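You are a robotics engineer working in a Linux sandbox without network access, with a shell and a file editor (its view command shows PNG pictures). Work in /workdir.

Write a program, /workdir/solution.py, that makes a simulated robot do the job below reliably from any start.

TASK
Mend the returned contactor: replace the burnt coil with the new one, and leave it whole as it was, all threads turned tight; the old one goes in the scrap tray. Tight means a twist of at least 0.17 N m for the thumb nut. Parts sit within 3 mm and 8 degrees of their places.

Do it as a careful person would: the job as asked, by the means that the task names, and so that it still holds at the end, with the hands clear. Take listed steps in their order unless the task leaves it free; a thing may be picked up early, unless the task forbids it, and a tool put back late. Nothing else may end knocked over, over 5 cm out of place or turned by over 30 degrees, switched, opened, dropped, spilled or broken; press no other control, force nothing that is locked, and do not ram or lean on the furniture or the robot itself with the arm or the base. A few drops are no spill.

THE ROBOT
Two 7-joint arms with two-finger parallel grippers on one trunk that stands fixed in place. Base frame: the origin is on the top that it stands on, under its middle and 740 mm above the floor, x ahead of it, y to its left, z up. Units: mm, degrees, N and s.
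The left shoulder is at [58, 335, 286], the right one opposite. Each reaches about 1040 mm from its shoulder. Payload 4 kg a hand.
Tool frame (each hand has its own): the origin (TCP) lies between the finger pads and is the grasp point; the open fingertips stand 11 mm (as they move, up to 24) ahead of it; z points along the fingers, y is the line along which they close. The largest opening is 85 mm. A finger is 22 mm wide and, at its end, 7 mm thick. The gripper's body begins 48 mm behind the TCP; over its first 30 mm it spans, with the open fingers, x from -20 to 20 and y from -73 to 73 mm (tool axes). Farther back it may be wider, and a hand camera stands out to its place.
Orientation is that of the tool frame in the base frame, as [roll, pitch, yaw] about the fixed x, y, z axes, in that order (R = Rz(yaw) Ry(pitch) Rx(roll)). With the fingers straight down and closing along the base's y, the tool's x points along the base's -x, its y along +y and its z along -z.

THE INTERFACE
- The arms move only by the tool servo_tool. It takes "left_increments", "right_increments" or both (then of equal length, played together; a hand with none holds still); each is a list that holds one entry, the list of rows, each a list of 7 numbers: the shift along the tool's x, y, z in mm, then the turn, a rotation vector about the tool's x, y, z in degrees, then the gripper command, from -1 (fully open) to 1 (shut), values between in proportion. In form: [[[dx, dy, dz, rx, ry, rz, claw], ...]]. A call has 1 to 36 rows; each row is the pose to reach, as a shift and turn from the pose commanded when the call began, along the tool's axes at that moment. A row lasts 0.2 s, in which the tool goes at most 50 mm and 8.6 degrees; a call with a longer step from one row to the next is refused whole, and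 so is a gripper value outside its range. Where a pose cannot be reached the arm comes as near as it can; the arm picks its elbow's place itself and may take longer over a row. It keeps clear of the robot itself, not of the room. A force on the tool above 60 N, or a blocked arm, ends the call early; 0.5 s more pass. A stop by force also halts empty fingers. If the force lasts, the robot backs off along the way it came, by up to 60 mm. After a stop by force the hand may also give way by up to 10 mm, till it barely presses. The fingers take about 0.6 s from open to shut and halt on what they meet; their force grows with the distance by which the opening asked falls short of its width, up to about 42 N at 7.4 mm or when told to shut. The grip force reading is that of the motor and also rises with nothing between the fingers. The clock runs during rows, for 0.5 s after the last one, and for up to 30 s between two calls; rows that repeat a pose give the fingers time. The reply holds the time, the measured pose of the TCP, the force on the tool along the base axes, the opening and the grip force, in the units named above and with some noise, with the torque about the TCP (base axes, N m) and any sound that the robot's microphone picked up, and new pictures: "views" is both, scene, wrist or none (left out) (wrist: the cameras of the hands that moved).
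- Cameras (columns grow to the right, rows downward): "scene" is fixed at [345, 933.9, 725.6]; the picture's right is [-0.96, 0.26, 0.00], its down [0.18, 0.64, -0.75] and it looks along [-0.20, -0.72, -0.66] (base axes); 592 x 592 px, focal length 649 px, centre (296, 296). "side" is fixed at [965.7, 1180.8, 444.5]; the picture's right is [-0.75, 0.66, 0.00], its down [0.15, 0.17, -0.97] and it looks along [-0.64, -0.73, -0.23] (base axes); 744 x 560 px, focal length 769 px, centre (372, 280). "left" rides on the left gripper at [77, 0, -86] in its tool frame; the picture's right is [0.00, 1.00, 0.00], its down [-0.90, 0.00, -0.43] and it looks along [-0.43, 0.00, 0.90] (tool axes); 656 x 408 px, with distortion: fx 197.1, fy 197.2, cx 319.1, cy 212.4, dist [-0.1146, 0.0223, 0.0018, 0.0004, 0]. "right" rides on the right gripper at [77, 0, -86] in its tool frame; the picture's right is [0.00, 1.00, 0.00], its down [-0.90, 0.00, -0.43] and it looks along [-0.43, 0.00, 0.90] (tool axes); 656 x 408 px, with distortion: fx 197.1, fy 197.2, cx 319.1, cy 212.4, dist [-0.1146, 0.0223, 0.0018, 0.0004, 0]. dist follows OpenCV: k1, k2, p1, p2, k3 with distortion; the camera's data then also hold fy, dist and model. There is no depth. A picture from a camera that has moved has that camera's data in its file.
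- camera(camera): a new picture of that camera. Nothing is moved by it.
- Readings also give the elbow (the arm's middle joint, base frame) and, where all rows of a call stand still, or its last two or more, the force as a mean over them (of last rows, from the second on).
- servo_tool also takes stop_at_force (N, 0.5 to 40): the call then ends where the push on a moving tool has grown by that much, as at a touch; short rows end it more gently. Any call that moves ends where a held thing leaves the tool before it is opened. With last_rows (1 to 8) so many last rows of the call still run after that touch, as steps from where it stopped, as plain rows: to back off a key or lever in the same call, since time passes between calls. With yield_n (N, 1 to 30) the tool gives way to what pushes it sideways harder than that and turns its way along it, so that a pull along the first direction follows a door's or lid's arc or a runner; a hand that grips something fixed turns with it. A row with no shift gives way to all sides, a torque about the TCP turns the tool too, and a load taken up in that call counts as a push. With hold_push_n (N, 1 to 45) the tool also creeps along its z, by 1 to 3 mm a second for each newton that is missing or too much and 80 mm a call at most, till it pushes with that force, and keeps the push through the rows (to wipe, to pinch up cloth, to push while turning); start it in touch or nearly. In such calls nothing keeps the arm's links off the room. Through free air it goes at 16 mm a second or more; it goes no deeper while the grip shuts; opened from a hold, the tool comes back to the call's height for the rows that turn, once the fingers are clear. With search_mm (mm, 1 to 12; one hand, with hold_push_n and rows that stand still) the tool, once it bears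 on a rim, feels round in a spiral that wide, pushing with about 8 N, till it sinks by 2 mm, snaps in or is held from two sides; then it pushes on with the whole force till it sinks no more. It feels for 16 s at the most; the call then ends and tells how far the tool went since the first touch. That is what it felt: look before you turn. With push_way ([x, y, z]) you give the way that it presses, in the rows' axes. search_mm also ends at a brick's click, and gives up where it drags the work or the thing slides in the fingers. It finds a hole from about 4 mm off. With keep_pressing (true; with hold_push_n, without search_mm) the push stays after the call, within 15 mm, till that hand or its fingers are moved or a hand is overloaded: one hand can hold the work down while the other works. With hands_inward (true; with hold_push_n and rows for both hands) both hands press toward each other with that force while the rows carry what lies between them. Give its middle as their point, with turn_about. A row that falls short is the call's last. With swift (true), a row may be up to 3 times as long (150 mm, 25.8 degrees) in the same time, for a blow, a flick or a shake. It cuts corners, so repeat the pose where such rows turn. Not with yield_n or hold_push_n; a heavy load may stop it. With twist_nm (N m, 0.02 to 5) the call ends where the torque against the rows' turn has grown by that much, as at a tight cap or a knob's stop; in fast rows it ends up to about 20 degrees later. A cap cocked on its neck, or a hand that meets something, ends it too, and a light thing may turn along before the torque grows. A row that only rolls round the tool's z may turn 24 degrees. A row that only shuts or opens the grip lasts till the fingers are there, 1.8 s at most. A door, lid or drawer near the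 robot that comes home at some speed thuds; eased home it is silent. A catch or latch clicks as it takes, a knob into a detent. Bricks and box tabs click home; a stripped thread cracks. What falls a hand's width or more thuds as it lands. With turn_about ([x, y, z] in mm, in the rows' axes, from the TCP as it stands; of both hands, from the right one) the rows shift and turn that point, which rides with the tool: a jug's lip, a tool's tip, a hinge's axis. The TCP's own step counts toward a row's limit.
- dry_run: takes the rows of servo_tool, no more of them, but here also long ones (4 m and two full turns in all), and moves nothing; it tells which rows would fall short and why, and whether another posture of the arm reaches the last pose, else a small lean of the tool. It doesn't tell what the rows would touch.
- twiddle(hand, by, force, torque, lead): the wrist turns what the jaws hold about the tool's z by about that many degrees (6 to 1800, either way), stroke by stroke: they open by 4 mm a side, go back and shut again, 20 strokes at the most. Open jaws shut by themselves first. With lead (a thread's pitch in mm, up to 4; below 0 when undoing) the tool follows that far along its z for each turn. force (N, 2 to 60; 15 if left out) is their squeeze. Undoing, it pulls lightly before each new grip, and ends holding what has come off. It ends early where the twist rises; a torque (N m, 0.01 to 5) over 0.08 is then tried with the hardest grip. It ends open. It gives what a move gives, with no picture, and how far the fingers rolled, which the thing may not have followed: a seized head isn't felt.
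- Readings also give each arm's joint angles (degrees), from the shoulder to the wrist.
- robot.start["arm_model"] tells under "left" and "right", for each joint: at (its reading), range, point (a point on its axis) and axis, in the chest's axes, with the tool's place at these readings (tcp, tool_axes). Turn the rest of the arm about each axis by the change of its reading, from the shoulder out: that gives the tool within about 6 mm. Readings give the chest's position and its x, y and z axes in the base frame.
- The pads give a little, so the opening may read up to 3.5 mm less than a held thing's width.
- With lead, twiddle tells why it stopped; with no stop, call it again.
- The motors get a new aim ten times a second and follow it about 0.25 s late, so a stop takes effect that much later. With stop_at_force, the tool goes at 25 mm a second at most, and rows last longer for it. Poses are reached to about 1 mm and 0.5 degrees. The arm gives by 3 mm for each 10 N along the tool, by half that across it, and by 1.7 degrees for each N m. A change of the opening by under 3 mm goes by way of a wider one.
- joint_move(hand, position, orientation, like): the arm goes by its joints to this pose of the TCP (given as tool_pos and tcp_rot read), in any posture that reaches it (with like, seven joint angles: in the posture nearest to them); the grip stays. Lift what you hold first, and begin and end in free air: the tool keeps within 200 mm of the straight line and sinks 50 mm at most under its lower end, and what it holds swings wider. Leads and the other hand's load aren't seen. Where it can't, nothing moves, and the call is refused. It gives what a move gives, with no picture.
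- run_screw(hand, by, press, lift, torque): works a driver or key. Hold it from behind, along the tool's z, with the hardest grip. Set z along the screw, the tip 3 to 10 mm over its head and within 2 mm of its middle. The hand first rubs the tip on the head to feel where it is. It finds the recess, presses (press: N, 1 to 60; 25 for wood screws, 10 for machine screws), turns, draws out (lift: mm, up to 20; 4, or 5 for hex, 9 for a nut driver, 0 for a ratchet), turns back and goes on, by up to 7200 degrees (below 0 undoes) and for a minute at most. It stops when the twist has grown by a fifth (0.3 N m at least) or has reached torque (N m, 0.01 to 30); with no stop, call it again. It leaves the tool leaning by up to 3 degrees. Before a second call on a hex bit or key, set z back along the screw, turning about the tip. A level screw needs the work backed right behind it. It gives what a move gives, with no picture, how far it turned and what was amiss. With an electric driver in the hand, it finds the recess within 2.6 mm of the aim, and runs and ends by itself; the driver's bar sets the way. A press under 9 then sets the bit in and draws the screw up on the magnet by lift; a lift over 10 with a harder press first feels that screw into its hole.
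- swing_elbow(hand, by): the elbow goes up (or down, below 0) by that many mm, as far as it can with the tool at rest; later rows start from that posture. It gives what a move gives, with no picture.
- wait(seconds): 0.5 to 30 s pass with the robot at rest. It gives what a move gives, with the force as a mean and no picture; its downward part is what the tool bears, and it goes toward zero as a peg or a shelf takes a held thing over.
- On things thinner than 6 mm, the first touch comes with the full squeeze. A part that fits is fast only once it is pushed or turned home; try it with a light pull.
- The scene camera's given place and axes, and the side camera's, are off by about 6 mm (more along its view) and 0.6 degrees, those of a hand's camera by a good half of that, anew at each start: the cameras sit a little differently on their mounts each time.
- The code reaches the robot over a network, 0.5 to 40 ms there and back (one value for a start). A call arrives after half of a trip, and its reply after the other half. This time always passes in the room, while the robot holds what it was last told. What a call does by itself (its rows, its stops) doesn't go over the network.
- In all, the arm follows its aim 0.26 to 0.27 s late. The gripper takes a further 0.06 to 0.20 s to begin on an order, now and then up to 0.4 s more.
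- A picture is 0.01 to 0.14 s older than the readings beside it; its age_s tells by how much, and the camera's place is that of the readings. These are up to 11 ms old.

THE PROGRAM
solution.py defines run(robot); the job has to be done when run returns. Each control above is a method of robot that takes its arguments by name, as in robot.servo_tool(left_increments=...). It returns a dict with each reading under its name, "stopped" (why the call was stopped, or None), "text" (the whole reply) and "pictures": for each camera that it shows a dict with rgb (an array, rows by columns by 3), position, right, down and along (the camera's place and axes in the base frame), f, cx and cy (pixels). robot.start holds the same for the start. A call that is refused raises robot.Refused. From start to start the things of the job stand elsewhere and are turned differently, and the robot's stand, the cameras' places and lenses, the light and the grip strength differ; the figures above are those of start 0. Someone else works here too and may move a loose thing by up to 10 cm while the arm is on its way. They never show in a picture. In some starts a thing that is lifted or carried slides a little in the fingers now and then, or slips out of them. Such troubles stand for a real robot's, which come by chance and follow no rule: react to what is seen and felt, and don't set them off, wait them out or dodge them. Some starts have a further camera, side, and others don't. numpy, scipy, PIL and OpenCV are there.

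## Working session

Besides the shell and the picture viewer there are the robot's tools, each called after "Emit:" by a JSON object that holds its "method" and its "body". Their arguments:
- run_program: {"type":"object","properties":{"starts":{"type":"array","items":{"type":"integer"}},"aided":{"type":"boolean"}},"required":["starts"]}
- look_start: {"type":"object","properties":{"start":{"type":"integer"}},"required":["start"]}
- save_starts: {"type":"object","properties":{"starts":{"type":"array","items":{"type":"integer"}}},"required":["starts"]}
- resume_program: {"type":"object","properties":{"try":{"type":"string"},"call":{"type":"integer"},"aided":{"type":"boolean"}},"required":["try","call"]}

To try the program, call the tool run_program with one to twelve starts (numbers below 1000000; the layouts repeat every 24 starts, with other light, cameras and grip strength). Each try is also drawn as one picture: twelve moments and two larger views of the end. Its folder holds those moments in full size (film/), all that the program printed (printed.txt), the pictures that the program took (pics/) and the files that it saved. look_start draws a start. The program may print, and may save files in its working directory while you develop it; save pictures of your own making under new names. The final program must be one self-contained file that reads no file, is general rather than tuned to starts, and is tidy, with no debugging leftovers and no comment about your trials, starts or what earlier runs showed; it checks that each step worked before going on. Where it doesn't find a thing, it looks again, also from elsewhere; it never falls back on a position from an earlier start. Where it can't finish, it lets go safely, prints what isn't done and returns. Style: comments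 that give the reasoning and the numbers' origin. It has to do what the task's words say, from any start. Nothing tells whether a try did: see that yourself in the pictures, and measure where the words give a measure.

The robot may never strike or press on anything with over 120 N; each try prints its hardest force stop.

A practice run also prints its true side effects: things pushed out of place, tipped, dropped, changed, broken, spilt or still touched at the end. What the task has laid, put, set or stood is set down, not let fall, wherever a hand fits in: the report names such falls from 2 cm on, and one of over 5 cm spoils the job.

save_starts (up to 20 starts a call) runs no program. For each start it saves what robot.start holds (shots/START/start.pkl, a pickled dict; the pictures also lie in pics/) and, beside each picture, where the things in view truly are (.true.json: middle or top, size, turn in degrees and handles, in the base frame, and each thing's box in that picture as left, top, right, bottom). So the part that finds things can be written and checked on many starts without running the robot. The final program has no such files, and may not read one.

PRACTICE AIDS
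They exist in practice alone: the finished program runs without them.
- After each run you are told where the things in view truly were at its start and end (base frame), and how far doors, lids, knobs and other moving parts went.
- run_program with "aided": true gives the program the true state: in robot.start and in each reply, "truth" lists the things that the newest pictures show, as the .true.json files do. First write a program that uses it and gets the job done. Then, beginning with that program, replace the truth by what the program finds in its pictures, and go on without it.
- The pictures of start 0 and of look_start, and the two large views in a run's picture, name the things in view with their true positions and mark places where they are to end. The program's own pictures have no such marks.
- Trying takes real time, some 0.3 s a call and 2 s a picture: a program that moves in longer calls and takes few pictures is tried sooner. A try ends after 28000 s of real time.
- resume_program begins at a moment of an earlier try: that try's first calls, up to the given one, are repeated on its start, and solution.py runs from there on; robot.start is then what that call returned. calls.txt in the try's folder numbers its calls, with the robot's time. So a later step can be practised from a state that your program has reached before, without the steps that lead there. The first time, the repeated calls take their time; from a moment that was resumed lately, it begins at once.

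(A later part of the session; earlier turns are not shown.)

```bash
cd /workdir; cat src/f_job.py | head -420
```

```text
# ---------------------------------------------------------------------------
# Planning one pick and place.
# ---------------------------------------------------------------------------

# grasp: the tool's pose in the part's frame. goal: where the part goes. last: whether that ends its journey.
Grasp = namedtuple('Grasp', 'arm pose width opening cost')
Step = namedtuple('Step', 'grasp goal last')
LIFT = 55        # a carried part clears small unknown things
MOVE = 200       # the cost of one more move; other costs are scaled to about a millimetre of risk each
LEANS = (0, -15, 15, -30, 30, -38, 38, -45, 45, -51, 51)


def width_across(shape, axis):
    return np.ptp(shape.hull @ axis)


def resting(part, R, place=(0, 0, 0)):
    """The pose with this rotation in which the part stands on that place."""
    hull = (part.shape.hull - part.shape.centre) @ R.T
    return frame(place - R @ part.shape.centre - hull[:, 2].min() * Z, R)


def fitting_holds(part):
    """The grasps from above in which a part goes into and out of the housing, as in holds()."""
    # A slight lean, which still clears the studs, keeps the camera off a column beside the work.
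    return [[(frame(part.grip, down(heading) @ rot(lean * Y)), width_across(part.shape, Y), 4.0 * lean)]
            for heading in range(0, 360, min(part.symmetry, 180)) for lean in (0, 7)]


@functools.lru_cache
def holds(part, up):
    """Lists of (grasp, width, cost) for a part with that side up. Each list is one way of
    holding the hand, with ever less of the part between the pads."""
    shape, pinches, up = part.shape, part.pinches, unit(up)
    groups = fitting_holds(part) if angle_between(up, Z) < 25 else []
    if shape is NUT:    # any diameter will do that is level
        axes = [unit(np.cross(up, Z))] if abs(up[2]) < 0.97 else [rot(turn * Z) @ X for turn in range(0, 180, 30)]
        pinches = [(axis, pinches[0][1]) for axis in axes] + pinches[1:]
    for (axis, point), side, lean in itertools.product(pinches, (1, -1), LEANS):
        if abs(up @ axis) > 0.7:
            continue
        width, y = width_across(shape, axis), side * axis
        z = rot(lean * y) @ unit(np.cross(y, np.cross(y, up)))
        x = np.cross(y, z)
        # The pads are 37 mm long; near the bench only their lower corner can reach the part.
        surface = 100 - shape.cast(point - 100 * z, z[None])[0][0] if shape is HEAD else 0
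        tips = [point + min(overlap, 30 - surface) * z + aside * x * np.sign(up @ x)
                for overlap, aside in ((11, 0), (6, 0), (3, 4), (2, 7))]
        groups.append([(frame(tip - fingertip(width) * z, np.column_stack([x, y, z])), width, 30 + 0.3 * abs(lean) + 12 * rank)
                       for rank, tip in enumerate(tips)])
    return groups


def releases(part, grasp):
    """The attitudes in which a part in this grasp can be let go on the bench, and their costs.

    Let go short of lying flat, it tips the rest of the way itself, which spares the hand some lean."""
    axis, corners, ups = grasp.pose[:3, 1], part.shape.hull - part.shape.balance, []
    for face in sorted(part.faces, key=lambda face: abs(face[2] @ axis)):
        up = unit(face[2] - (face[2] @ axis) * axis)
        if abs(face[2] @ axis) > 0.3 or any(angle_between(up, other) < 20 for other in ups):
            continue
        ups.append(up)
        # It falls back to this face for as long as tilting it raises its centre of mass.
        tilts = {way: [rot(way * tilt * axis) @ up for tilt in range(0, 44, 4)] for way in (1, -1)}
        limits = {way: 4 * np.argmin(np.r_[np.diff((corners @ np.transpose(tilted)).min(0)) < 0, False])
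                  for way, tilted in tilts.items()}
        way = max(tilts, key=lambda way: -tilts[way][1] @ grasp.pose[:3, 2])
        for tilt in (0, 12, 24):
            if tilt <= max(0, limits[way] - 10):
                yield swing(tilts[way][tilt // 4], Z), 3 * tilt + 3 * max(0, 24 - min(limits.values()))


class Planner:
    def __init__(self, cell):
        self.cell = cell
        self.bad_spots = []

    def spots(self, part):
        """Free places on the bench, and their costs: near the contactor, but with room round them."""
        cell = self.cell
        local = np.array(list(itertools.product(range(-680, 681, 20), range(-160, 381, 20), [0])), float)
        places, reach = apply(cell.jig.pose, local) * (1, 1, 0), norm(part.shape.size[:2]) / 2
        things = cell.things_but(part) + cell.fixtures()
        low, high = (gaps(places[:, None] + height * Z, reach, things) for height in (5, 100))
        free = low > 22
        for spot in self.bad_spots:
            free &= norm(places[:, :2] - spot[:2]) > reach + 30
        # Unknown things and the bench's edge show as something other than bare bench.
        rings = places[:, None, None] + np.array([[rot(turn * Z) @ X * r for turn in range(0, 360, 20)]
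                                                  for r in (reach / 2, reach + 15, 90, 130)])
        bare = np.zeros(rings.shape[:3], bool)
        for view in cell.overview:
            uv, inside = view.project(rings[~bare])
            light, red, yellow = np.moveaxis(colour_of(sample(view.tone, uv)), -1, 0)
            hidden = view.trace([], rings[~bare])[1] >= 0
            bare[~bare] = inside & ~hidden & (np.abs(light) < 0.4) & (np.hypot(red, yellow) < 0.05)
        free &= bare[:, :2].mean((1, 2)) > 0.85
        cost = (0.5 * norm(local) + (1 - bare.mean(2)) @ (400, 400, 150, 100)
                + 2 * np.maximum(0, 55 - low) + 1.5 * np.maximum(0, 110 - high))
        picked = []
        for i in np.flatnonzero(free)[np.argsort(cost[free])]:
            if not picked or norm(places[picked] - places[i]).min() > (35 if len(picked) < 30 else 70):
                picked.append(i)
        return places[picked], cost[picked]

    def stops(self, part, grasp, spots, ahead):
        """Poses on the bench for a part in this grasp, and their costs. ahead() rates the attitude it settles in."""
        places, costs = spots
        options = [(R, cost + ahead(part.settled(R))) for R, cost in releases(part, grasp)
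                   if angle_between(R @ grasp.pose[:3, 2], -Z) < MAX_TILT]
        options = [(resting(part, self.cell.jig.pose[:3, :3] @ rot(yaw * Z) @ R), cost)
                   for R, cost in options if np.isfinite(cost) for yaw in range(0, 360, 30)]
        poses = np.tile(np.reshape([pose for pose, _ in options], (-1, 1, 4, 4)), (1, len(places), 1, 1))
        poses[..., :3, 3] += places
        return poses.reshape(-1, 4, 4), np.add.outer([cost for _, cost in options], costs).ravel()

    def goals(self, part, grasp, where, spots):
        """The poses that would end the journey of a part in this grasp, and their costs."""
        cell = self.cell
        if where == 'aside':    # upright if it can be
            return self.stops(part, grasp, spots, lambda R: 0 if R[2, 2] > 0.99 else MOVE)
        if where == 'seat':
            fits = (grasp.arm is cell.worker and grasp.pose[2, 2] < -0.98 and norm(grasp.pose[:3, 3] - part.grip) < 7
                    and (abs(grasp.pose[1, 1]) > 0.9 or part.shape is NUT))
            turns = range(0, 360 * fits, part.symmetry)
            poses = [cell.housing.pose @ part.seat @ frame(R=rot(turn * Z)) for turn in turns]
            return np.reshape(poses, (-1, 4, 4)), np.zeros(len(poses))
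        # In the tray any side may be up.
        local = np.array(list(itertools.product((0, -16, 16, -32, 32), (0, -18, 18), [4])), float)
        return self.stops(part, grasp, (apply(cell.tray.pose, local), norm(local)), lambda R: 0)

    def obstacles(self, part, in_housing):
        """The fingers are known to fit round a part that is in its place."""
        return self.cell.things_but(part, *(self.cell.contactor() if in_housing else []))

    def grasps(self, part, pose, tried):
        """The ways to take the part where it lies, without those in tried, to which they are added."""
        cell, up = self.cell, tuple(pose[2, :3].round(3))
        fitted = part.fitted is not None and pose is part.pose
        groups = fitting_holds(part) if fitted else holds(part, up)
        group, grips, widths, costs = map(np.array, zip(*[(k, *option) for k, g in enumerate(groups) for option in g]))
        things, tools, found = self.obstacles(part, fitted), pose @ grips, {}
        for arm in [cell.worker] if fitted else cell.arms:
            room = np.min([arm.posture(t)[3] for t in (tools, backed(tools, APPROACH), shifted(tools, 50 * Z))], axis=0)
            new, crowding = np.array([(arm, up, k) not in tried for k in group]), arm.crowding(tools)
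            for width in set(widths[new & (room > 0)]):
                some = np.flatnonzero(new & (room > 0) & (widths == width))
                some = some[arm.lowest(tools[some], width) > 0.8]
                some = some[arm.clearance(tools[some], width, things) > 0.8] if len(some) else some
                for play in (22, 14, 8, 5):
                    if not len(some):
                        break
                    opening = min(85, width + play)
                    gap = arm.run_out(tools[some], opening, things)
                    free = (gap.min(0) > 1.5) & (gap[-1] > 6)
                    for i, least in zip(some[free], gap.min(0)[free]):
                        cost = (costs[i] + 2 * (22 - play) + 3 * max(0, 12 - least) + 3 * max(0, 12 - room[i])
                                + 2 * crowding[i] + 40 * (arm is not cell.worker))
                        found.setdefault((arm, up, group[i]), []).append(Grasp(arm, grips[i], width, opening, cost))
                    some = some[~free]
        tried.update(found)
        return [min(options, key=lambda grasp: grasp.cost) for options in found.values()]

    def steps(self, part, pose, grasp, goals, costs, in_housing=False):
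        """Those of the goals that the arm can take the part to from its pose, with their costs, the cheapest first."""
        if not len(goals):
            return
        arm, things, tools = grasp.arm, self.obstacles(part, in_housing), goals @ grasp.pose
        # Leaning fingers may meet the surface just before the part does; it then drops the rest.
        floor = (goals[:, 2, :3] @ part.shape.hull.T).min(1) + goals[:, 2, 3]
        drop = np.maximum(0, floor - arm.lowest(tools, grasp.width))
        tools[:, 2, 3] += drop
        ways = [shifted(tools, 100 * Z)] if in_housing else [shifted(tools, LIFT * Z), backed(tools, APPROACH)]
        _, _, roll, room = arm.posture(tools)
        room = np.min([room, *(arm.posture(way)[3] for way in ways)], axis=0)
        total = (costs + grasp.cost + 3 * np.maximum(0, 12 - room) + 8 * drop + 3 * arm.crowding(tools)
                 + np.abs(roll - arm.posture((pose @ grasp.pose)[None])[2]) / 8 + angle_between(tools[:, :3, 2], -Z) / 2)
        if in_housing and part.shape is NUT:    # from the side, the stud shows under the nut
            total += 30 * np.abs(tools[:, :3, 0] @ self.cell.housing.pose[:3, 0])
        order = np.argsort(total)
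        order = order[(room[order] > 0) & (drop[order] < 3.5)]
        for start in range(0, len(order), 24):
            some = order[start:start + 24]
            gap = arm.run_out(tools[some], grasp.opening, things)
            for i in some[(gap[0] > 2.5) & (gap[1:].min(0) > 7)]:
                yield total[i], tools[i] @ inv(grasp.pose)

    def plan(self, part, where, held=None):
        """The first of the fewest moves that bring the part there, or None (a best-first search)."""
        spots, queue, tried, visited, counter = self.spots(part), [], set(), set(), itertools.count()

        def ahead(R):
            """The moves that are left at least, overrated so that the search heads for the goal."""
            return 3 * MOVE * (1 + (where == 'seat') * np.ceil((angle_between(R[2], Z) - 1) / 110))

        def offer(steps, grasp, last, spent, first):
            for cost, goal in itertools.islice(steps, 1):
                heapq.heappush(queue, (spent + cost, next(counter), Step(grasp, goal, last), steps, spent, first))

        def expand(pose, grasps, spent, first):
            for grasp in grasps:
                goals = self.goals(part, grasp, where, spots)
                offer(self.steps(part, pose, grasp, *goals, where == 'seat'), grasp, True, spent, first)
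            if not any(entry[2].last for entry in queue):
                for grasp in grasps:
                    offer(self.steps(part, pose, grasp, *self.stops(part, grasp, spots, ahead)), grasp, False, spent, first)

        expand(part.pose, [held] if held else self.grasps(part, part.pose, set()), 0, None)
        while queue and len(visited) < 2500 and next(counter) < 60000:
            _, _, step, steps, spent, first = heapq.heappop(queue)
            if step.last:
                return first or step
            offer(steps, step.grasp, False, spent, first)
            place = apply(step.goal, part.shape.centre) * (1, 1, 0)
            rest = resting(part, part.standard(part.settled(step.goal[:3, :3])), place)
            key = (*np.rint(place / 10), *np.rint(4 * rest[:3, :3].ravel()))
            if key not in visited:
                visited.add(key)
                expand(rest, self.grasps(part, rest, tried), spent + MOVE, first or step)
        return None


# ---------------------------------------------------------------------------
# The job.
# ---------------------------------------------------------------------------

THREAD = 6.2     # turns between a tight nut and a free one; the pitch is 1 mm
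TIGHT = 0.25     # N m, to be read twice running: three times the reading's noise above the 0.17 asked


class Job:
    def __init__(self, robot):
        self.cell = Cell(robot)
        self.planner = Planner(self.cell)
        self.grasp = None

    def persist(self, action, *arguments, tries=4):
        """Repeats an action till it ends without a mishap."""
        for arm in self.cell.arms:
            arm.barred.clear()
        for _ in range(tries):
            try:
                return action(*arguments)
            except Mishap as mishap:
                trouble = mishap
                print(f'Trying again: {mishap}.')
                self.withdraw()
        raise Stuck(str(trouble))

    def withdraw(self):
        """Lets things come to rest, and takes empty hands straight back out of wherever they are."""
        self.cell.call('wait', seconds=1.5)
        for arm in self.cell.arms:
            with contextlib.suppress(Mishap):
                arm.aim = arm.pose
                if not arm.held and arm.opening < arm.reading('grip_width') - 1:
                    arm.set_fingers(arm.reading('grip_width') + 12)
                for _ in range(0 if arm.held else 4):
                    tools = np.array([arm.aim, backed(arm.aim, 30)])
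                    now, then = arm.clearance(tools, arm.opening, self.cell.things_but())
                    if now > 25 or then < min(now, 8) - 3 or arm.aim[2, 3] > 200:
                        break
                    arm.slide(tools[1], 10)

    # -- picking and placing ------------------------------------------------------

    def measure(self, part, arm):
        """Checks from the hand that a part is still where it was. Returns how far it was off."""
        view, before = arm.look(), part.centre
        if part.fitted is None:
            return self.cell.confirm(part, [view])
        self.cell.track_contactor([view])
        self.cell.confirm(part, [view])
        return norm(part.centre - before)

    def close_in(self, part, grasp):
        """Brings the open fingers round a part, looking before and after in case it has been moved."""
        arm = grasp.arm
        if abs(arm.opening - grasp.opening) > 1:
            arm.set_fingers(grasp.opening)
        above = max(APPROACH, 145 - part.pose[2, 3] - part.grip[2] if part.fitted is not None else 0)
        arm.travel(backed(part.pose @ grasp.pose, above))
        self.measure(part, arm)
        tool = part.pose @ grasp.pose
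        arm.slide(backed(tool, above), 5)
        if arm.slide(tool, 5, force=5) and norm(arm.pose[:3, 3] - tool[:3, 3]) > 3:
            part.sure = False
            raise Mishap(f'the fingers met something beside the {part.name}')
        if self.measure(part, arm) > 3:
            raise Mishap(f'the {part.name} has shifted')
        if norm((part.pose @ grasp.pose - arm.pose)[:3, 3]) > 1:
            arm.slide(part.pose @ grasp.pose, 1, force=5)

    def take(self, part, grasp):
        """Shuts the fingers on the part, which that centres between them."""
        arm = grasp.arm
        miss = (inv(arm.pose) @ part.pose @ grasp.pose)[:3, 3] * (1, 0, 1)
        # The pads give, so the opening may read up to 3.5 mm under the part's width.
        if not -6 < arm.set_fingers(grasp.width - SQUEEZE) - grasp.width < 2.5:
            arm.set_fingers(grasp.opening)
            part.sure = False
            raise Mishap(f'the fingers did not close on the {part.name}')
        arm.held, arm.hold, self.grasp = part, shifted(inv(grasp.pose), miss), grasp

    def pick(self, part, grasp):
        arm = grasp.arm
        self.close_in(part, grasp)
        self.take(part, grasp)
        self.lift(arm)

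    def lift(self, arm):
        """Straight up: out of the housing and over its studs, or off the bench."""
        part, cell = arm.held, self.cell
        low = apply(part.pose, part.shape.hull)[:, 2].min()
        inside = HOUSING.distance(apply(inv(cell.housing.pose), part.centre * (1, 1, 0) + 15 * Z)) < 15
        goal = shifted(arm.aim, (max(130 - low, 10) if inside else LIFT) * Z)
        part.fitted = None
        if inside:
            arm.slide(shifted(arm.aim, min(part.entry + 3, goal[2, 3] - arm.aim[2, 3]) * Z), 3)
        arm.slide(goal, 10)

    def check_hold(self, arm, view):
        """Measures how the part sits in the fingers, as it may have slid."""
        part = arm.held
        view = copy.copy(view)
        view.near = [thing for thing in view.near if thing.name != 'held']
        others, results = self.cell.things_but(), []
        for slide in (0, 5):
            part.pose = shifted(arm.pose @ arm.hold, -slide * Z)
            fit(part, [view], others, PINCHED)
            results.append((self.cell.quality(part, [view], others), part.pose))
        score, pose = max(results, key=lambda result: result[0])
        if score > 0.8 * SEEN:
            arm.hold = inv(arm.pose) @ pose
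        part.pose = arm.pose @ arm.hold

    def release(self, arm):
        part, arm.held = arm.held, None
        arm.set_fingers(self.grasp.opening)
        return part

    def set_down(self, part, step, in_tray):
        cell, arm = self.cell, step.grasp.arm
        goal, tray = step.goal, cell.tray.pose
        arm.travel(shifted(goal @ inv(arm.hold), LIFT * Z))
        view = arm.look()
        self.check_hold(arm, view)
        if in_tray:
            cell.confirm(cell.tray, [view])
            goal = cell.tray.pose @ inv(tray) @ goal
        tool = goal @ inv(arm.hold)
        arm.slide(shifted(tool, (arm.aim[2, 3] - tool[2, 3]) * Z), 5)
        touched = arm.slide(shifted(tool, 5 * Z), 5, force=4) or arm.slide(shifted(tool, -6 * Z), 1, force=3)
        if not touched or arm.pose[2, 3] - tool[2, 3] > 6:
            arm.slide(shifted(arm.aim, 35 * Z), 10)
            self.planner.bad_spots.append(goal[:3, 3])
            cell.tray.sure &= not in_tray
            raise Mishap(f'the place for the {part.name} is not clear')
        self.release(arm)
        place = part.centre * (1, 1, 0) + 4 * in_tray * Z
        part.pose = resting(part, part.settled(part.pose[:3, :3]), place)
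        arm.slide(backed(arm.aim, APPROACH), 15)
        with contextlib.suppress(Mishap):
            cell.confirm(part, [arm.look()])

    def insert(self, part, step):
        """Lowers the held part into its place, feeling round if it catches."""
        cell, arm = self.cell, step.grasp.arm
        turn = frame(R=(inv(cell.housing.pose) @ step.goal)[:3, :3])

        def tool_at(rise):
            return shifted(cell.housing.pose @ part.seat @ turn @ inv(arm.hold), rise * Z)

        # A part is tight on the stud only after turning; till then it rests on the thread's start.
        home, clear = THREAD * (part.shape is NUT), 132 - part.seat[2, 3]
        # From straight above, the held part hides much of the housing.
        views = [arm.look()] if arm.try_travel(tool_at(clear + 5) @ frame(-50 * X)) else []
        arm.travel(tool_at(clear))
        views.append(arm.look())
        self.check_hold(arm, views[-1])
        cell.track_contactor(views)
        arm.slide(tool_at(clear), 5)
        rise = part.entry + 3
        try:
            if arm.slide(tool_at(rise), 5, force=5):
                raise Mishap(f'the {part.name} met something above its place')
            views.append(arm.look())
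            self.check_hold(arm, views[-1])
            cell.track_contactor(views)
            arm.slide(tool_at(rise), 1)
            for width in (1.5, 1.5, 2.5, 2.5, 0):
                arm.slide(tool_at(home - 3), 1.2, force=3)
                if part.pose[2, 3] - part.seat[2, 3] < home + 2:
                    break
                if not width:
                    raise Mishap(f'the {part.name} does not go in')
                self.feel_in(arm, width)
        except Mishap:
            if arm.held:
                arm.slide(shifted(arm.aim, (clear + part.seat[2, 3] - part.pose[2, 3]) * Z), 5)
            raise
        self.release(arm)
        part.fitted = shifted(part.seat @ turn, home * Z)
        cell.place_housing(cell.housing.pose)
        arm.slide(shifted(arm.aim, (165 - arm.aim[2, 3]) * Z), 12)
        self.check_seat(part, arm)

    @staticmethod
    def feel_in(arm, width):
        """Circles out and back under a push too light to drag the jig, which slides at 8 N."""
        radii = width * np.minimum(np.linspace(0.3, 1.1, 30), np.linspace(5, 0, 30))
        arm.send([[*(rot(50 * k * Z) @ X * r)[:2], 0, 0, 0, 0.5 * r * np.sin(0.6 * k), arm.opening]
                  for k, r in enumerate(radii)], hold_push_n=3)

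    def check_seat(self, part, arm, tolerance=3.0):
        cell, view = self.cell, arm.look()
        cell.track_contactor([view])
```

```bash
cd /workdir; sed -n 418,640p src/f_job.py
```

```text
    def check_seat(self, part, arm, tolerance=3.0):
        cell, view = self.cell, arm.look()
        cell.track_contactor([view])
        seat, others = part.pose, cell.things_but(part)
        fit(part, [view], others, (2, 2, 2, 3, 3, 3))
        off, score = inv(seat) @ part.pose, cell.quality(part, [view], others)
        part.pose = seat
        if score < SEEN or norm(off[:3, 3]) > tolerance or tilt_of(off) > 6:
            part.sure = False
            raise Mishap(f'the {part.name} does not sit right')

    def move(self, part, where):
        """Takes a part 'aside', into the 'tray' or to its 'seat', by as many steps as that needs."""
        cell = self.cell
        for _ in range(8):
            arm = next((arm for arm in cell.arms if arm.held), None)
            if where == 'tray' and not cell.tray.sure:
                self.find(cell.tray)
            if not arm and not part.sure:
                cell.locate(part)
            if where == 'aside' and not arm and JIG.distance(apply(inv(cell.jig.pose), part.centre)) > 15 \
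                    and part.centre[2] < 55:
                return
            held = self.grasp._replace(pose=inv(arm.hold)) if arm else None
            if arm and where == 'seat':    # it would not go in, so it is gripped anew
                self.set_down(part, self.planner.plan(part, 'aside', held), False)
                continue
            step = self.planner.plan(part, where, held)
            if not step:
                raise Mishap(f'the {part.name} lies where the fingers cannot take it')
            if not arm:
                self.pick(part, step.grasp)
            if step.last and where == 'seat':
                return self.insert(part, step)
            self.set_down(part, step, step.last and where == 'tray')
            if step.last and where == 'tray':
                if not part.sure:
                    cell.locate(part)
                if (np.abs(apply(inv(cell.tray.pose), part.centre)) < (68, 53, 32)).all():
                    return
        raise Mishap(f'the {part.name} could not be brought to its place')

    def find(self, item):
        cell = self.cell
        if item.pose is None or not cell.examine(item, item.centre, cell.things_but(item)):
            cell.search(item)

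    # -- the thumb nuts -------------------------------------------------------------

    def nut_grasp(self, nut):
        """The grasp in the middle of the longest stroke that the arm has room for, and that stroke."""
        arm, width = self.cell.worker, width_across(NUT, Y)
        grasps = np.array([frame(nut.grip, down(heading)) for heading in range(0, 360, 6)])
        tools = nut.pose @ grasps
        _, _, roll, room = arm.posture(tools)
        gap = arm.clearance(tools, width + 10, self.planner.obstacles(nut, True))
        free = (room > 0) & (np.abs(roll) < 155) & (gap > 2)
        run = max((list(run) for ok, run in itertools.groupby(np.argsort(roll), free.__getitem__) if ok),
                  key=len, default=[])
        if len(run) < 6:
            raise Mishap('there is no room to turn a thumb nut')
        while len(run) > 37:    # 216 degrees, there and back, fit into one call
            run.pop(0 if abs(roll[run[0]]) > abs(roll[run[-1]]) else -1)
        return Grasp(arm, grasps[run[len(run) // 2]], width, width + 14, 0), 12.0 * ((len(run) - 1) // 2)

    def start_turning(self, nut, way):
        """Puts the open fingers round the nut, rolled back for a stroke. Returns the grasp and the stroke."""
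        grasp, angle = self.nut_grasp(nut)
        self.close_in(nut, grasp)
        back, ahead = (grasp.arm.room_to_roll(side * way * angle / 2) for side in (-1, 1))
        if way * (ahead - back) < 30:
            raise Mishap('there is no room to turn a thumb nut')
        grasp.arm.roll(back)
        return grasp._replace(pose=grasp.pose @ frame(R=rot(back * Z))), abs(ahead - back)

    def stroke(self, nut, arm, angle, stride=24, **options):
        """Grips the nut, turns it by the angle (clockwise above zero), lets go and turns back."""
        shut, wide = width_across(NUT, Y) - 6, width_across(NUT, Y) + 10
        turns = np.linspace(0, angle, int(np.ceil(abs(angle) / stride)) + 1)
        raised = nut.fitted[2, 3] - nut.seat[2, 3]
        sink = raised - np.clip(raised - turns / 360, 0, THREAD)
        rows = [[0, 0, z, 0, 0, turn, shut] for z, turn in zip(sink, turns)]
        rows.append(rows[-1])
        back = np.linspace(angle, 0, int(np.ceil(abs(angle) / 24)) + 1)
        rows += [[0, 0, sink[-1], 0, 0, turn, wide] for turn in back]
        stopped = arm.send(rows, **options)
        if not stopped:
            nut.fitted = shifted(nut.fitted, -sink[-1] * Z)
            nut.pose = self.cell.housing.pose @ nut.fitted
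        return stopped

    def unscrew(self, nut):
        cell = self.cell
        if not nut.sure:
            cell.locate(nut)
        if nut.fitted is None:
            return
        grasp, angle = self.start_turning(nut, -1)
        arm = grasp.arm
        left = 360 * (THREAD - (nut.fitted[2, 3] - nut.seat[2, 3]) + 0.5)
        for _ in range(8):
            while left > 1:
                if self.stroke(nut, arm, -min(angle, left)):
                    raise Mishap('the hand was stopped while undoing a thumb nut')
                left -= min(angle, left)
            # A light pull tells whether it is off its thread; a harder one would lift the housing.
            tool = arm.aim
            self.take(nut, grasp)
            if not arm.slide(shifted(tool, 5 * Z), 0.5, force=3):
                return self.lift(arm)
            arm.slide(tool, 1)
            self.release(arm)
            left = 360
        raise Stuck('a thumb nut does not come off')

    def tighten(self, nut):
        cell = self.cell
        if not nut.sure:
            cell.locate(nut)
        if nut.fitted is None:
            self.move(nut, 'seat')
        grasp, angle = self.start_turning(nut, 1)
        arm = grasp.arm
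        rest, turned_by = arm.reading('ft_torque')[2], 0
        while turned_by < 360 * (THREAD + 4):
            # The stop acts 0.25 s late, so the last turn is taken slowly.
            fast = nut.fitted[2, 3] - nut.seat[2, 3] > 0.6 + angle / 360
            stroke = angle - 30 if not fast else angle
            stroke = min(stroke, 168) if not fast else stroke
            start = arm.aim
            turned_by += stroke
            if not self.stroke(nut, arm, stroke, 24 if fast else 7, twist_nm=0.2 if fast else 0.12):
                continue
            if self.draw_up(arm, start, angle, rest):
                break
            arm.set_fingers(grasp.opening)
            self.roll_to(arm, start)
        else:
            raise Mishap('a thumb nut does not get tight')
        arm.set_fingers(grasp.opening)
        arm.slide(shifted(arm.aim, 40 * Z), 12)
        nut.fitted = frame(nut.seat[:3, 3], nut.fitted[:3, :3])
        self.check_seat(nut, arm, 1.5)

    def draw_up(self, arm, start, angle, rest):
        """Turns on in small steps with the hardest grip. Says whether the twist reached TIGHT."""
        arm.set_fingers(0)
        left = angle - (rotvec(start[:3, :3].T @ arm.aim[:3, :3])[2] + 30) % 360 + 30
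        twists = [0]
        for _ in range(int(min(left, 45) / 3)):
            arm.send([[0, 0, 0, 0, 0, 3, 0]])
            twists.append(arm.reading('ft_torque')[2] - rest)
            if min(twists[-2:]) > TIGHT:
                return True
        return False

    @staticmethod
    def roll_to(arm, tool):
        """Turns back to the start of a stroke, the way it came."""
        turn = (rotvec(tool[:3, :3].T @ arm.aim[:3, :3])[2] + 30) % 360 - 30
        arm.send([[0, 0, 0, 0, 0, -t, arm.opening] for t in np.linspace(0, turn, 12)])
        arm.slide(tool, 1)

    # -- all of it --------------------------------------------------------------------

    def tasks(self):
        cell = self.cell
        tasks = [('find the contactor', cell.survey), ('find the new coil', self.find, cell.new_coil)]
        for nut in cell.nuts:
            tasks += [('undo a thumb nut', self.unscrew, nut), ('lay the nut aside', self.move, nut, 'aside')]
        tasks += [('lift off the head', self.move, cell.head, 'aside'),
                  ('lift out the armature', self.move, cell.armature, 'aside'),
                  ('put the burnt coil in the scrap tray', self.move, cell.burnt_coil, 'tray')]
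        tasks += [(f'fit the {part.name}', self.move, part, 'seat') for part in (cell.new_coil, cell.armature, cell.head)]
        return tasks + [('put on and tighten a thumb nut', self.tighten, nut) for nut in cell.nuts]

    def let_go(self):
        """Sets down whatever is still held, and raises the hands."""
        cell = self.cell
        for arm in cell.arms:
            with contextlib.suppress(Mishap, Stuck):
                if arm.held:
                    self.set_down(arm.held, self.planner.plan(arm.held, 'aside', self.grasp._replace(pose=inv(arm.hold))), False)
            with contextlib.suppress(Mishap):
                if arm.held:
                    arm.slide(shifted(arm.aim, -arm.aim[2, 3] * Z), 3, force=3)
                    self.release(arm)
        self.withdraw()
        for arm in cell.arms:
            with contextlib.suppress(Mishap):
                if arm.aim[2, 3] < 220:
                    arm.travel(shifted(arm.aim, (240 - arm.aim[2, 3]) * Z))


def run(robot):
    job = Job(robot)
    tasks = job.tasks()
    try:
        while tasks:
            job.persist(*tasks[0][1:], tries=8)
            tasks.pop(0)
        print('The contactor is mended.')
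    except (Stuck, robot.Refused) as reason:
        print(f'Stopped: {reason}. Not done: ' + '; '.join(task[0] for task in tasks) + '.')
    job.let_go()
```

```bash
cd /workdir; cat src/e_cell.py
```

```text
# ---------------------------------------------------------------------------
# The work cell: where everything is, and how it is found.
# ---------------------------------------------------------------------------

SEEN = 0.5    # the least quality (see Cell.quality) at which a thing counts as recognised


def resting_attitudes(shape):
    """One rotation for each face of the hull that the shape can lie on, upright first."""
    hull, attitudes = ConvexHull(shape.hull), [np.eye(3)]
    for corners, plane in zip(shape.hull[hull.simplices], hull.equations):
        sides = np.roll(corners, 1, axis=0) - corners
        inside = np.cross(unit(sides), shape.centre - corners) @ plane[:3]
        if min(-inside.min(), inside.max()) < 1 and all(angle_between(-R[2], plane[:3]) > 12 for R in attitudes):
            attitudes.append(swing(plane[:3], -Z))
    return attitudes


class Item(Thing):
    """A thing that can be searched for. symmetry is the turn about z that leaves it looking the same."""

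    def __init__(self, name, shape, telltales, symmetry=360):
        super().__init__(name, shape)
        self.telltales, self.symmetry, self.sure = telltales, symmetry, False
        self.faces = self.attitudes = [np.eye(3)]

    def settled(self, R):
        """The rotation in which it comes to rest when let go in R."""
        face = max(self.faces, key=lambda face: face[2] @ R[2])
        return swing(R @ face[2], Z) @ R

    def headings(self, attitudes, step=15):
        """The attitudes turned every way about the vertical, without those that look alike."""
        return [rot(yaw * Z) @ R for R in attitudes
                for yaw in range(0, self.symmetry if abs(R[2, 2]) > 0.99 else 360, step)]


class Part(Item):
    """A part of the contactor.

    seat: its place in the housing. entry: how far above the seat it meets the first tight spot.
    grip: the TCP in its frame when it is held for fitting, across y.
    pinches: (axis, point) for the lines across which the fingers can hold it."""

    def __init__(self, name, shape, telltales, symmetry, seat, entry, grip, pinches):
        super().__init__(name, shape, telltales, symmetry)
        self.seat, self.entry, self.grip, self.pinches = frame(seat), entry, grip, pinches
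        self.fitted = self.seat    # its pose in the housing, or None while it is out
        self.faces = resting_attitudes(shape)
        self.attitudes = self.distinct(self.faces)

    def alike(self, R, other):
        """Whether two attitudes differ only by a turn that the part's symmetry hides."""
        return any(angle_between(rot(turn * Z) @ R[2], other[2]) < 16 for turn in range(0, 360, self.symmetry))

    def standard(self, R):
        """Of the rotations that its symmetry hides, always the same one."""
        turns = [R @ rot(turn * Z) for turn in range(0, 360, self.symmetry)]
        return max(turns, key=lambda R: 10 * R[2, 0] + 3 * R[2, 1] + R[0, 0] + 0.3 * R[1, 0])

    def distinct(self, attitudes):
        kept = []
        for R in attitudes:
            if not any(self.alike(R, other) for other in kept):
                kept.append(R)
        return kept


def make_coil(name, shape, telltales):
    return Part(name, shape, telltales, 360, (0, 0, 25), 20, (0, -1.5, 33),
                [(Y, (0, -1.5, 21)), (X, (0, 0, 15.5)), (Z, (0, 0, 15.5))])


def make_nut(side):
    return Part('thumb nut', NUT, {'brass': 1}, 30, (34 * side, 0, 102), 12, (0, 0, 27.5), [(Y, (0, 0, 11.5)), (Z, (0, 0, 8.5))])


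class Cell:
    def __init__(self, robot):
        self.robot, self.reply = robot, dict(robot.start)
        self.arms = [Arm(self, 'left'), Arm(self, 'right')]
        self.worker = None    # the arm that works on the contactor
        self.jig, self.housing = Thing('jig', JIG), Thing('housing', HOUSING)
        self.tray = Item('scrap tray', TRAY, {'red': 1}, 180)
        self.board = Item('board', BOARD, {'blue': 1}, 180)
        self.leaflet, self.easel = Thing('leaflet', LEAFLET), Thing('easel', LEAFLET_STAND)
        self.burnt_coil = make_coil('burnt coil', BURNT_COIL, {'brown': 1})
        self.new_coil = make_coil('new coil', NEW_COIL, {'copper': 1, 'yellow': 0.3})
        self.new_coil.fitted = None
        self.armature = Part('armature', ARMATURE, {'red': 1, 'steel': 0.3}, 180, (0, 0, 49), 14, (0, 0, 40),
                             [(Y, (0, 0, 29.5)), (X, (0, 0, 16)), (Z, (0, 0, 21.1))])
        self.head = Part('head', HEAD, {'red': 2, 'brass': 2, 'black': 0.3}, 180, (0, 0, 56), 20, (0, 0, 36),
                         [(Y, (0, 0, 23)), (Z, (0, 0, 23))])
        self.nuts = [make_nut(1), make_nut(-1)]
        self.parts = [*self.nuts, self.head, self.armature, self.burnt_coil, self.new_coil]
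        self.overview = []    # the pictures of the first look round

    def call(self, control, **arguments):
        reply = getattr(self.robot, control)(**arguments)
        self.reply.update(reply)
        return reply

    def things_but(self, *skipped):
        """The things whose place is known, without those in a hand."""
        skipped += tuple(arm.held for arm in self.arms)
        things = (self.jig, self.housing, self.tray, self.board, self.leaflet, self.easel, *self.parts)
        return [thing for thing in things if thing.pose is not None and thing not in skipped]

    def fixtures(self):
        return [*STAND, *(arm.column for arm in self.arms)]

    def contactor(self):
        return [self.jig, self.housing, *(part for part in self.parts if part.fitted is not None)]

    def assembly(self, *base):
        """The housing with the parts now in it, as one rigid thing."""
        shape = Shape(HOUSING.solids, *base, *(part.shape.at(part.fitted[:3, 3]) for part in self.contactor()[2:]))
        item = Item('contactor', shape, {'yellow': 1, 'brass': 1})
        item.pose = self.housing.pose
        return item

    def place_housing(self, pose):
        self.housing.pose = pose
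        for part in self.contactor()[2:]:
            part.pose = pose @ part.fitted

    def room_view(self, picture):
        robot = [thing for arm in self.arms for thing in (*arm.links(), arm.fingers())]
        return View(picture, Camera(), robot + self.fixtures())

    # -- keeping the arms apart -----------------------------------------------

    def make_way(self, arm, goal):
        """Sends the other arm off if it stands where this one is going."""
        other = arm.other
        tools = np.array(arm.leg(arm.polar(arm.aim), arm.polar(goal), 60, 45))
        tools = np.vstack([tools, shifted(tools, 100 * Z)])
        on_way = arm.spheres(tools, 85), arm.link_spheres(tools)
        ends = [shifted(end, rise * Z) for end in (arm.aim, goal) for rise in (-100, -50, 0, 50)]
        at_ends = arm.spheres(np.array(ends), 85)

        def room(links):
            """At the ends, which may be right beside the other shoulder, and between them."""
            return gaps(*at_ends, links).min(), min(gaps(*spheres, links[2:]).min() for spheres in on_way)

        def cost(links, turn):
            there, between = room(links)
            return 5 * max(0, 20 - there) + max(0, 90 - between) + 0.2 * abs(turn)

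        there, between = room([*other.links(), other.fingers()])
        if there > 20 and between > 30:
            return
        now, things = other.polar(other.aim)[0], self.things_but()
        costs = np.array([cost(links, other.polar(rest)[0] - now) for rest, links in other.rests])
        rests = np.array([rest for rest, _ in other.rests])
        # What stands behind the leaflet is unknown, so the arm does not go there.
        behind = apply(inv(self.jig.pose), rests[:, :3, 3])[:, 1] > 330
        costs[behind | (other.clearance(rests, 85, things) < 25)] = np.inf
        staying = cost(other.links(), 0) - 8 if between > 30 else np.inf
        for best in np.argsort(costs)[:5]:
            if costs[best] < staying and other.try_travel(rests[best], right_of_way=False):
                return other.raise_elbow()

    # -- looking ----------------------------------------------------------------

    def viewpoints(self, arm, point, height, count):
        """Tool poses from which the arm's camera sees the point from differing sides, and their cost."""
        outward = unit((point - arm.shoulder) * (1, 1, 0))
        options = list(itertools.product(range(0, 360, 30), (0, -70, 70, -140, 140, -250), (0, 45, 100)))
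        tools = np.array([frame(point + shift * outward + (height + rise) * Z, down(heading))
                          for heading, shift, rise in options])
        eyes = tools[:, :3, 3] + tools[:, :3, :3] @ arm.lens
        sight = np.einsum('nij,ni->nj', tools[:, :3, :3], unit(point - eyes))
        # The camera looks 25 degrees inward; from 35 on, the fingers come into its picture.
        inward, aside = np.degrees(np.arctan2(-sight[:, 0], sight[:, 2])), np.abs(sight[:, 1])
        good = (inward > -8) & (inward < 33) & (aside < 0.65) & (arm.posture(tools)[3] > 0)
        good[good] = arm.clearance(tools[good], 85, self.things_but()) > 16
        lines = point + np.linspace(0.05, 1, 12)[:, None] * (eyes - point)[:, None]
        good &= gaps(lines, 0, self.fixtures()) > 8
        cost = norm(eyes - point) / 6 + angle_between(tools[:, :3, 0], arm.aim[:3, 0]) / 30
        chosen = []
        while good.any() and len(chosen) < count:
            apart = np.min([angle_between(eyes - point, eyes[i] - point) for i in chosen] or [0], axis=0)
            chosen.append(np.argmin(np.where(good, cost - np.minimum(apart, 40), np.inf)))
            good &= norm(eyes - eyes[chosen[-1]]) > 50
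        return tools[chosen], cost[chosen].sum() + 100 * (count - len(chosen))

    def look_at(self, point, height, count, arms=None):
        """Pictures of a point from several sides, by the arm that sees it best."""
        arms = arms or [arm for arm in self.arms if arm.held] or self.arms
        offers = [(*self.viewpoints(arm, point, height, count), arm) for arm in arms]
        tools, _, arm = min(offers, key=lambda offer: offer[1] + 20 * (offer[2] is not self.worker))
        if not arm.held and arm.opening < 85:
            arm.set_fingers(85)
        tools = sorted(tools, key=lambda tool: arm.polar(tool)[5], reverse=bool(arm.polar(arm.aim)[5] > 0))
        views = []
        for tool in tools:
            if arm.try_travel(tool):
                views.append(arm.look())
        return views

    def quality(self, thing, views, others=None):
        edges, colours = agreement(thing, views, self.things_but(thing) if others is None else others)
        return edges + 0.5 * colours

    def supports(self, item, centre, radius):
        """The heights of the surfaces near a point."""
        heights = [0]
        for thing, height in ((self.tray, 4), (self.board, 8), (self.jig, 10)):
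            if thing is not item and thing.pose is not None:
                if thing.shape.distance(apply(inv(thing.pose), centre * (1, 1, 0))) < radius:
                    heights.append(height)
        return heights

    def recognise(self, item, views, centre, radius, others):
        """The best pose of the item near centre, and its quality."""
        trial, shape = Thing(item.name, item.shape), item.shape
        loose = isinstance(item, Part)
        supports = self.supports(item, centre, radius) if loose else [0]

        def refined(pose, spread=FREE if loose else LEVEL):
            trial.pose = pose
            fit(trial, views, others, spread)
            return self.quality(trial, views, others), trial.pose

        def best_of(attitudes, heights, count):
            poses, _ = propose(shape, attitudes, views, others, centre, radius, heights, count)
            return max(map(refined, poses), key=lambda result: result[0])

        results = [best_of(item.headings(item.attitudes), supports, 6 if loose else 2)]
        if loose and results[0][0] < SEEN + 0.2:
            # It may lean on something, or lie askew in the housing.
            tilts = item.distinct([swing(unit(d), Z) for d in itertools.product((-1, -0.4, 0, 0.4, 1), repeat=3)
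                                   if max(map(abs, d)) == 1])
            inside = HOUSING.distance(apply(inv(self.housing.pose), centre * (1, 1, 0) + 15 * Z)) < 25
            results.append(best_of(item.headings(tilts, 24), range(0, 110 if inside else 25, 5), 8))
        score, pose = max(results, key=lambda result: result[0])
        if item is self.new_coil:
            # Only the colours of its terminals and label tell it from the same coil turned over.
            turns = [refined(pose @ turned(np.eye(4), 180 * axis, 15.5 * Z))[1] for axis in (0 * X, X, Y, Z)]
            pose = max(turns, key=lambda turn: np.dot(agreement(Thing('', shape, turn), views, others), (0.3, 1)))

        # A part that seems to lie nearly flat on a known surface most likely does so exactly.
        R = item.settled(pose[:3, :3])
        flat = turned(pose, rotvec(R @ pose[:3, :3].T), apply(pose, shape.centre))
        above = min(apply(flat, shape.hull)[:, 2].min() - np.array(supports), key=abs)
        if loose and angle_between(R[2], pose[2, :3]) < 9 and abs(above) < 4:
            flat_score, flat = refined(shifted(flat, -above * Z), LEVEL)
            if flat_score > score - 0.06:
                pose = flat
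        return pose, score

    def examine(self, item, point, others):
        """Has a close look at a place, and takes the item's pose from it if it is there."""
        top = max(item.shape.radius, 40)
        views = self.look_at(point, top + 35, 3 if isinstance(item, Part) else 2)
        if not views:
            return False
        pose, score = self.recognise(item, views, point, 35, others)
        if score > SEEN:
            item.pose, item.sure = pose, True
        return score > SEEN

    def candidates(self, item, views, others, centre, radius):
        """Poses in which wide pictures seem to show the item, the likeliest first, with scores."""
        shape, found = item.shape, []
        height = 90 if item.name == 'contactor' and self.head.fitted is not None else 15
        for seed in seeds(item.telltales, min(shape.radius, 45 if height > 15 else 90), height, views, others, centre, radius)[:6]:
            poses, score = propose(shape, item.headings(item.attitudes, 20), views, others, seed,
                                   max(25, 0.6 * shape.radius), [0], 1)
            found.append((score, poses[0]))
        return sorted(found, key=lambda candidate: -candidate[0])

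    def search(self, item, others=None):
        """Finds an item: where it was last seen, then in widening circles round that place."""
        others = self.things_but(item) if others is None else others
        origin = (self.housing if item.pose is None else item).centre * (1, 1, 0)
        rings = [(0, 0)] + [(d, turn) for d in (240, 450) for turn in (0, 180, 270, 60, 120, 225, 315)]
        for distance, turn in rings:
            place = origin + self.jig.pose[:3, :3] @ rot(turn * Z) @ (distance * X)
            if apply(inv(self.jig.pose), place)[1] > 300:
                continue
            views = self.look_at(place, 220, 2)
            if distance == 0:
                views.append(self.room_view(self.robot.camera(camera='scene')['pictures']['scene']))
            if not views:
                continue
            found = self.candidates(item, views, others, place, 400)
            points = [apply(pose, item.shape.centre) for score, pose in found[:3] if score > 0.25 * max(found[0][0], 1)]
            if isinstance(item, Part) and distance == 0 and norm(origin - self.housing.centre * (1, 1, 0)) < 200:
                points.insert(min(1, len(points)), self.housing.centre + 10 * Z)    # it may have fallen back in
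            if any(self.examine(item, point, others) for point in points):
                return
        raise Stuck(f'the {item.name} is nowhere to be seen')

    def locate(self, part):
        """Makes sure of a part's pose, and of whether it sits in the housing."""
        part.fitted = None
        self.search(part)
        local = inv(self.housing.pose) @ part.pose
        off = local[:3, 3] - part.seat[:3, 3]
        if norm(off[:2]) < 3 and -3 < off[2] < 9 and tilt_of(local) < 6:
            part.fitted = local

    def confirm(self, item, views):
        """Corrects the pose of a thing that should be about where it was. Returns how far it was off."""
        before, others = item.pose, self.things_but(item)
        fit(item, views, others, LEVEL)
        moved = norm(apply(before, item.shape.centre) - item.centre)
        if self.quality(item, views, others) < SEEN or moved > 8:
            item.pose, item.sure = before, False
            raise Mishap(f'the {item.name} is not where it was')
        return moved

    def track_contactor(self, views):
        """The jig is loose on the bench and the housing has play in it, so both are measured anew."""
        others = self.things_but(*self.contactor())
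        whole = self.assembly(JIG.solids)
        fit(whole, views, others, LEVEL, (8, 5, 3))
        if self.quality(whole, views, others) < 0.8 * SEEN:
            whole.pose = self.housing.pose
            self.search(whole, others)
            self.jig.pose = whole.pose
            self.place_housing(whole.pose)
            raise Mishap('the contactor has been moved')
        self.jig.pose = whole.pose
        self.place_housing(whole.pose)
        top = self.assembly()
        fit(top, views, [self.jig, *others], (1, 1, 0.01, 0.01, 0.01, 1), (3, 2, 2))
        self.place_housing(top.pose)
        fit(self.jig, views, self.things_but(self.jig), LEVEL, (2, 2))

    # -- the first look round -----------------------------------------------------

    def survey(self):
        """Finds the contactor and what stands round it, and calibrates the hand cameras."""
        views = self.overview
        views += [self.room_view(picture) for name, picture in self.robot.start['pictures'].items()
                  if name in ('scene', 'side')]
        whole = self.assembly(JIG.solids)
        # 370 mm is above everything on the bench. The second round looks from other bearings.
        for turn in (0, -40, 40):
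            for arm in self.arms:
                start = arm.polar(arm.aim)
                for roll in np.array([110, 0, -110]) * np.copysign(1, start[5]):
                    tool = arm.from_polar([start[0] + turn * (1 + (turn > 0)), 370, 370, 0, 0, roll])
                    if arm.try_travel(tool, right_of_way=False):
                        views.append(arm.look())
                        # The pads are in every picture, and tell where the camera sits on the hand.
                        bare = copy.copy(views[-1])
                        bare.near = []
                        fit(Thing('pads', PADS, arm.pose), [bare], [], FIXED, (10, 6, 3, 2), calibrate=0.05)
            found = self.candidates(whole, views, [], np.array([250.0, 100, 0]), 700)
            if found and found[0][0] > 2:
                break
        else:
            raise Stuck('the contactor is nowhere to be seen')
        whole.pose = found[0][1]
        fit(whole, views, [], LEVEL)
        self.jig.pose = whole.pose
        self.place_housing(whole.pose)

        above = np.array([self.housing.pose @ frame((x, 0, z), down(0)) for x in (-34, 34) for z in (58, 200)])
        self.worker = max(self.arms, key=lambda arm: -np.abs(norm(above[:, :2, 3] - arm.shoulder[:2]) - 480).max())
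        self.find_surroundings()
        views += self.look_at(self.housing.centre, 270, 3, [self.worker])
        self.find_surroundings()

        close = self.look_at(self.housing.centre + 30 * Z, 75, 4, [self.worker])
        whole, others = self.assembly(JIG.solids), self.things_but(*self.contactor())
        fit(whole, close, others, LEVEL, (8, 5, 3))
        self.place_housing(whole.pose)
        self.jig.pose = whole.pose
        for _ in range(2):
            self.track_contactor(close)
            top = self.assembly()
            fit(top, close, [self.jig, *others], LEVEL, (3, 2), calibrate=0.5)
            self.place_housing(top.pose)
            fit(self.jig, close, self.things_but(self.jig), LEVEL, (3, 2), calibrate=0.5)
        views += close
        for part in self.contactor()[2:]:
            part.sure = True

    def find_surroundings(self):
        """The leaflet, the tray, the board and the new coil, as far as the wide pictures show them."""
        views, middle = self.overview, self.housing.centre
        others, options = self.things_but(self.leaflet, self.easel), []
        for seed in seeds({'brass': 1}, 60, 58, views, others, middle, 520)[:5]:
            attitudes = [rot(yaw * Z) @ LEAFLET_LEAN for yaw in range(0, 360, 15)]
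            # The panel's lower edge is 24 mm up the sheet.
            poses, _ = propose(LEAFLET_PANEL, attitudes, views, others, seed, 70, [24 * LEAFLET_LEAN[2, 1]], 1)
            trial = Thing('leaflet', LEAFLET, poses[0])
            fit(trial, views, others, LEVEL, (6, 4, 2))
            options.append((self.quality(trial, views, others), trial.pose))
        score, pose = max(options, key=lambda option: option[0], default=(0, None))
        if score > 0.6 * SEEN:
            self.leaflet.pose, self.easel.pose = pose, pose @ frame(R=LEAFLET_LEAN.T)
        for item in (self.tray, self.board, self.new_coil):
            others = self.things_but(item)
            found = self.candidates(item, views, others, middle, 620)
            item.pose = found[0][1] if found and found[0][0] > 1 else None
            if item.pose is not None and item is not self.new_coil:
                turns = []
                for turn in (0, 90):    # the board is nearly square
                    item.pose = turned(found[0][1], turn * Z, apply(found[0][1], item.shape.centre))
                    fit(item, views, others, LEVEL)
                    turns.append((self.quality(item, views, others), item.pose))
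                item.pose = max(turns, key=lambda option: option[0])[1]
```

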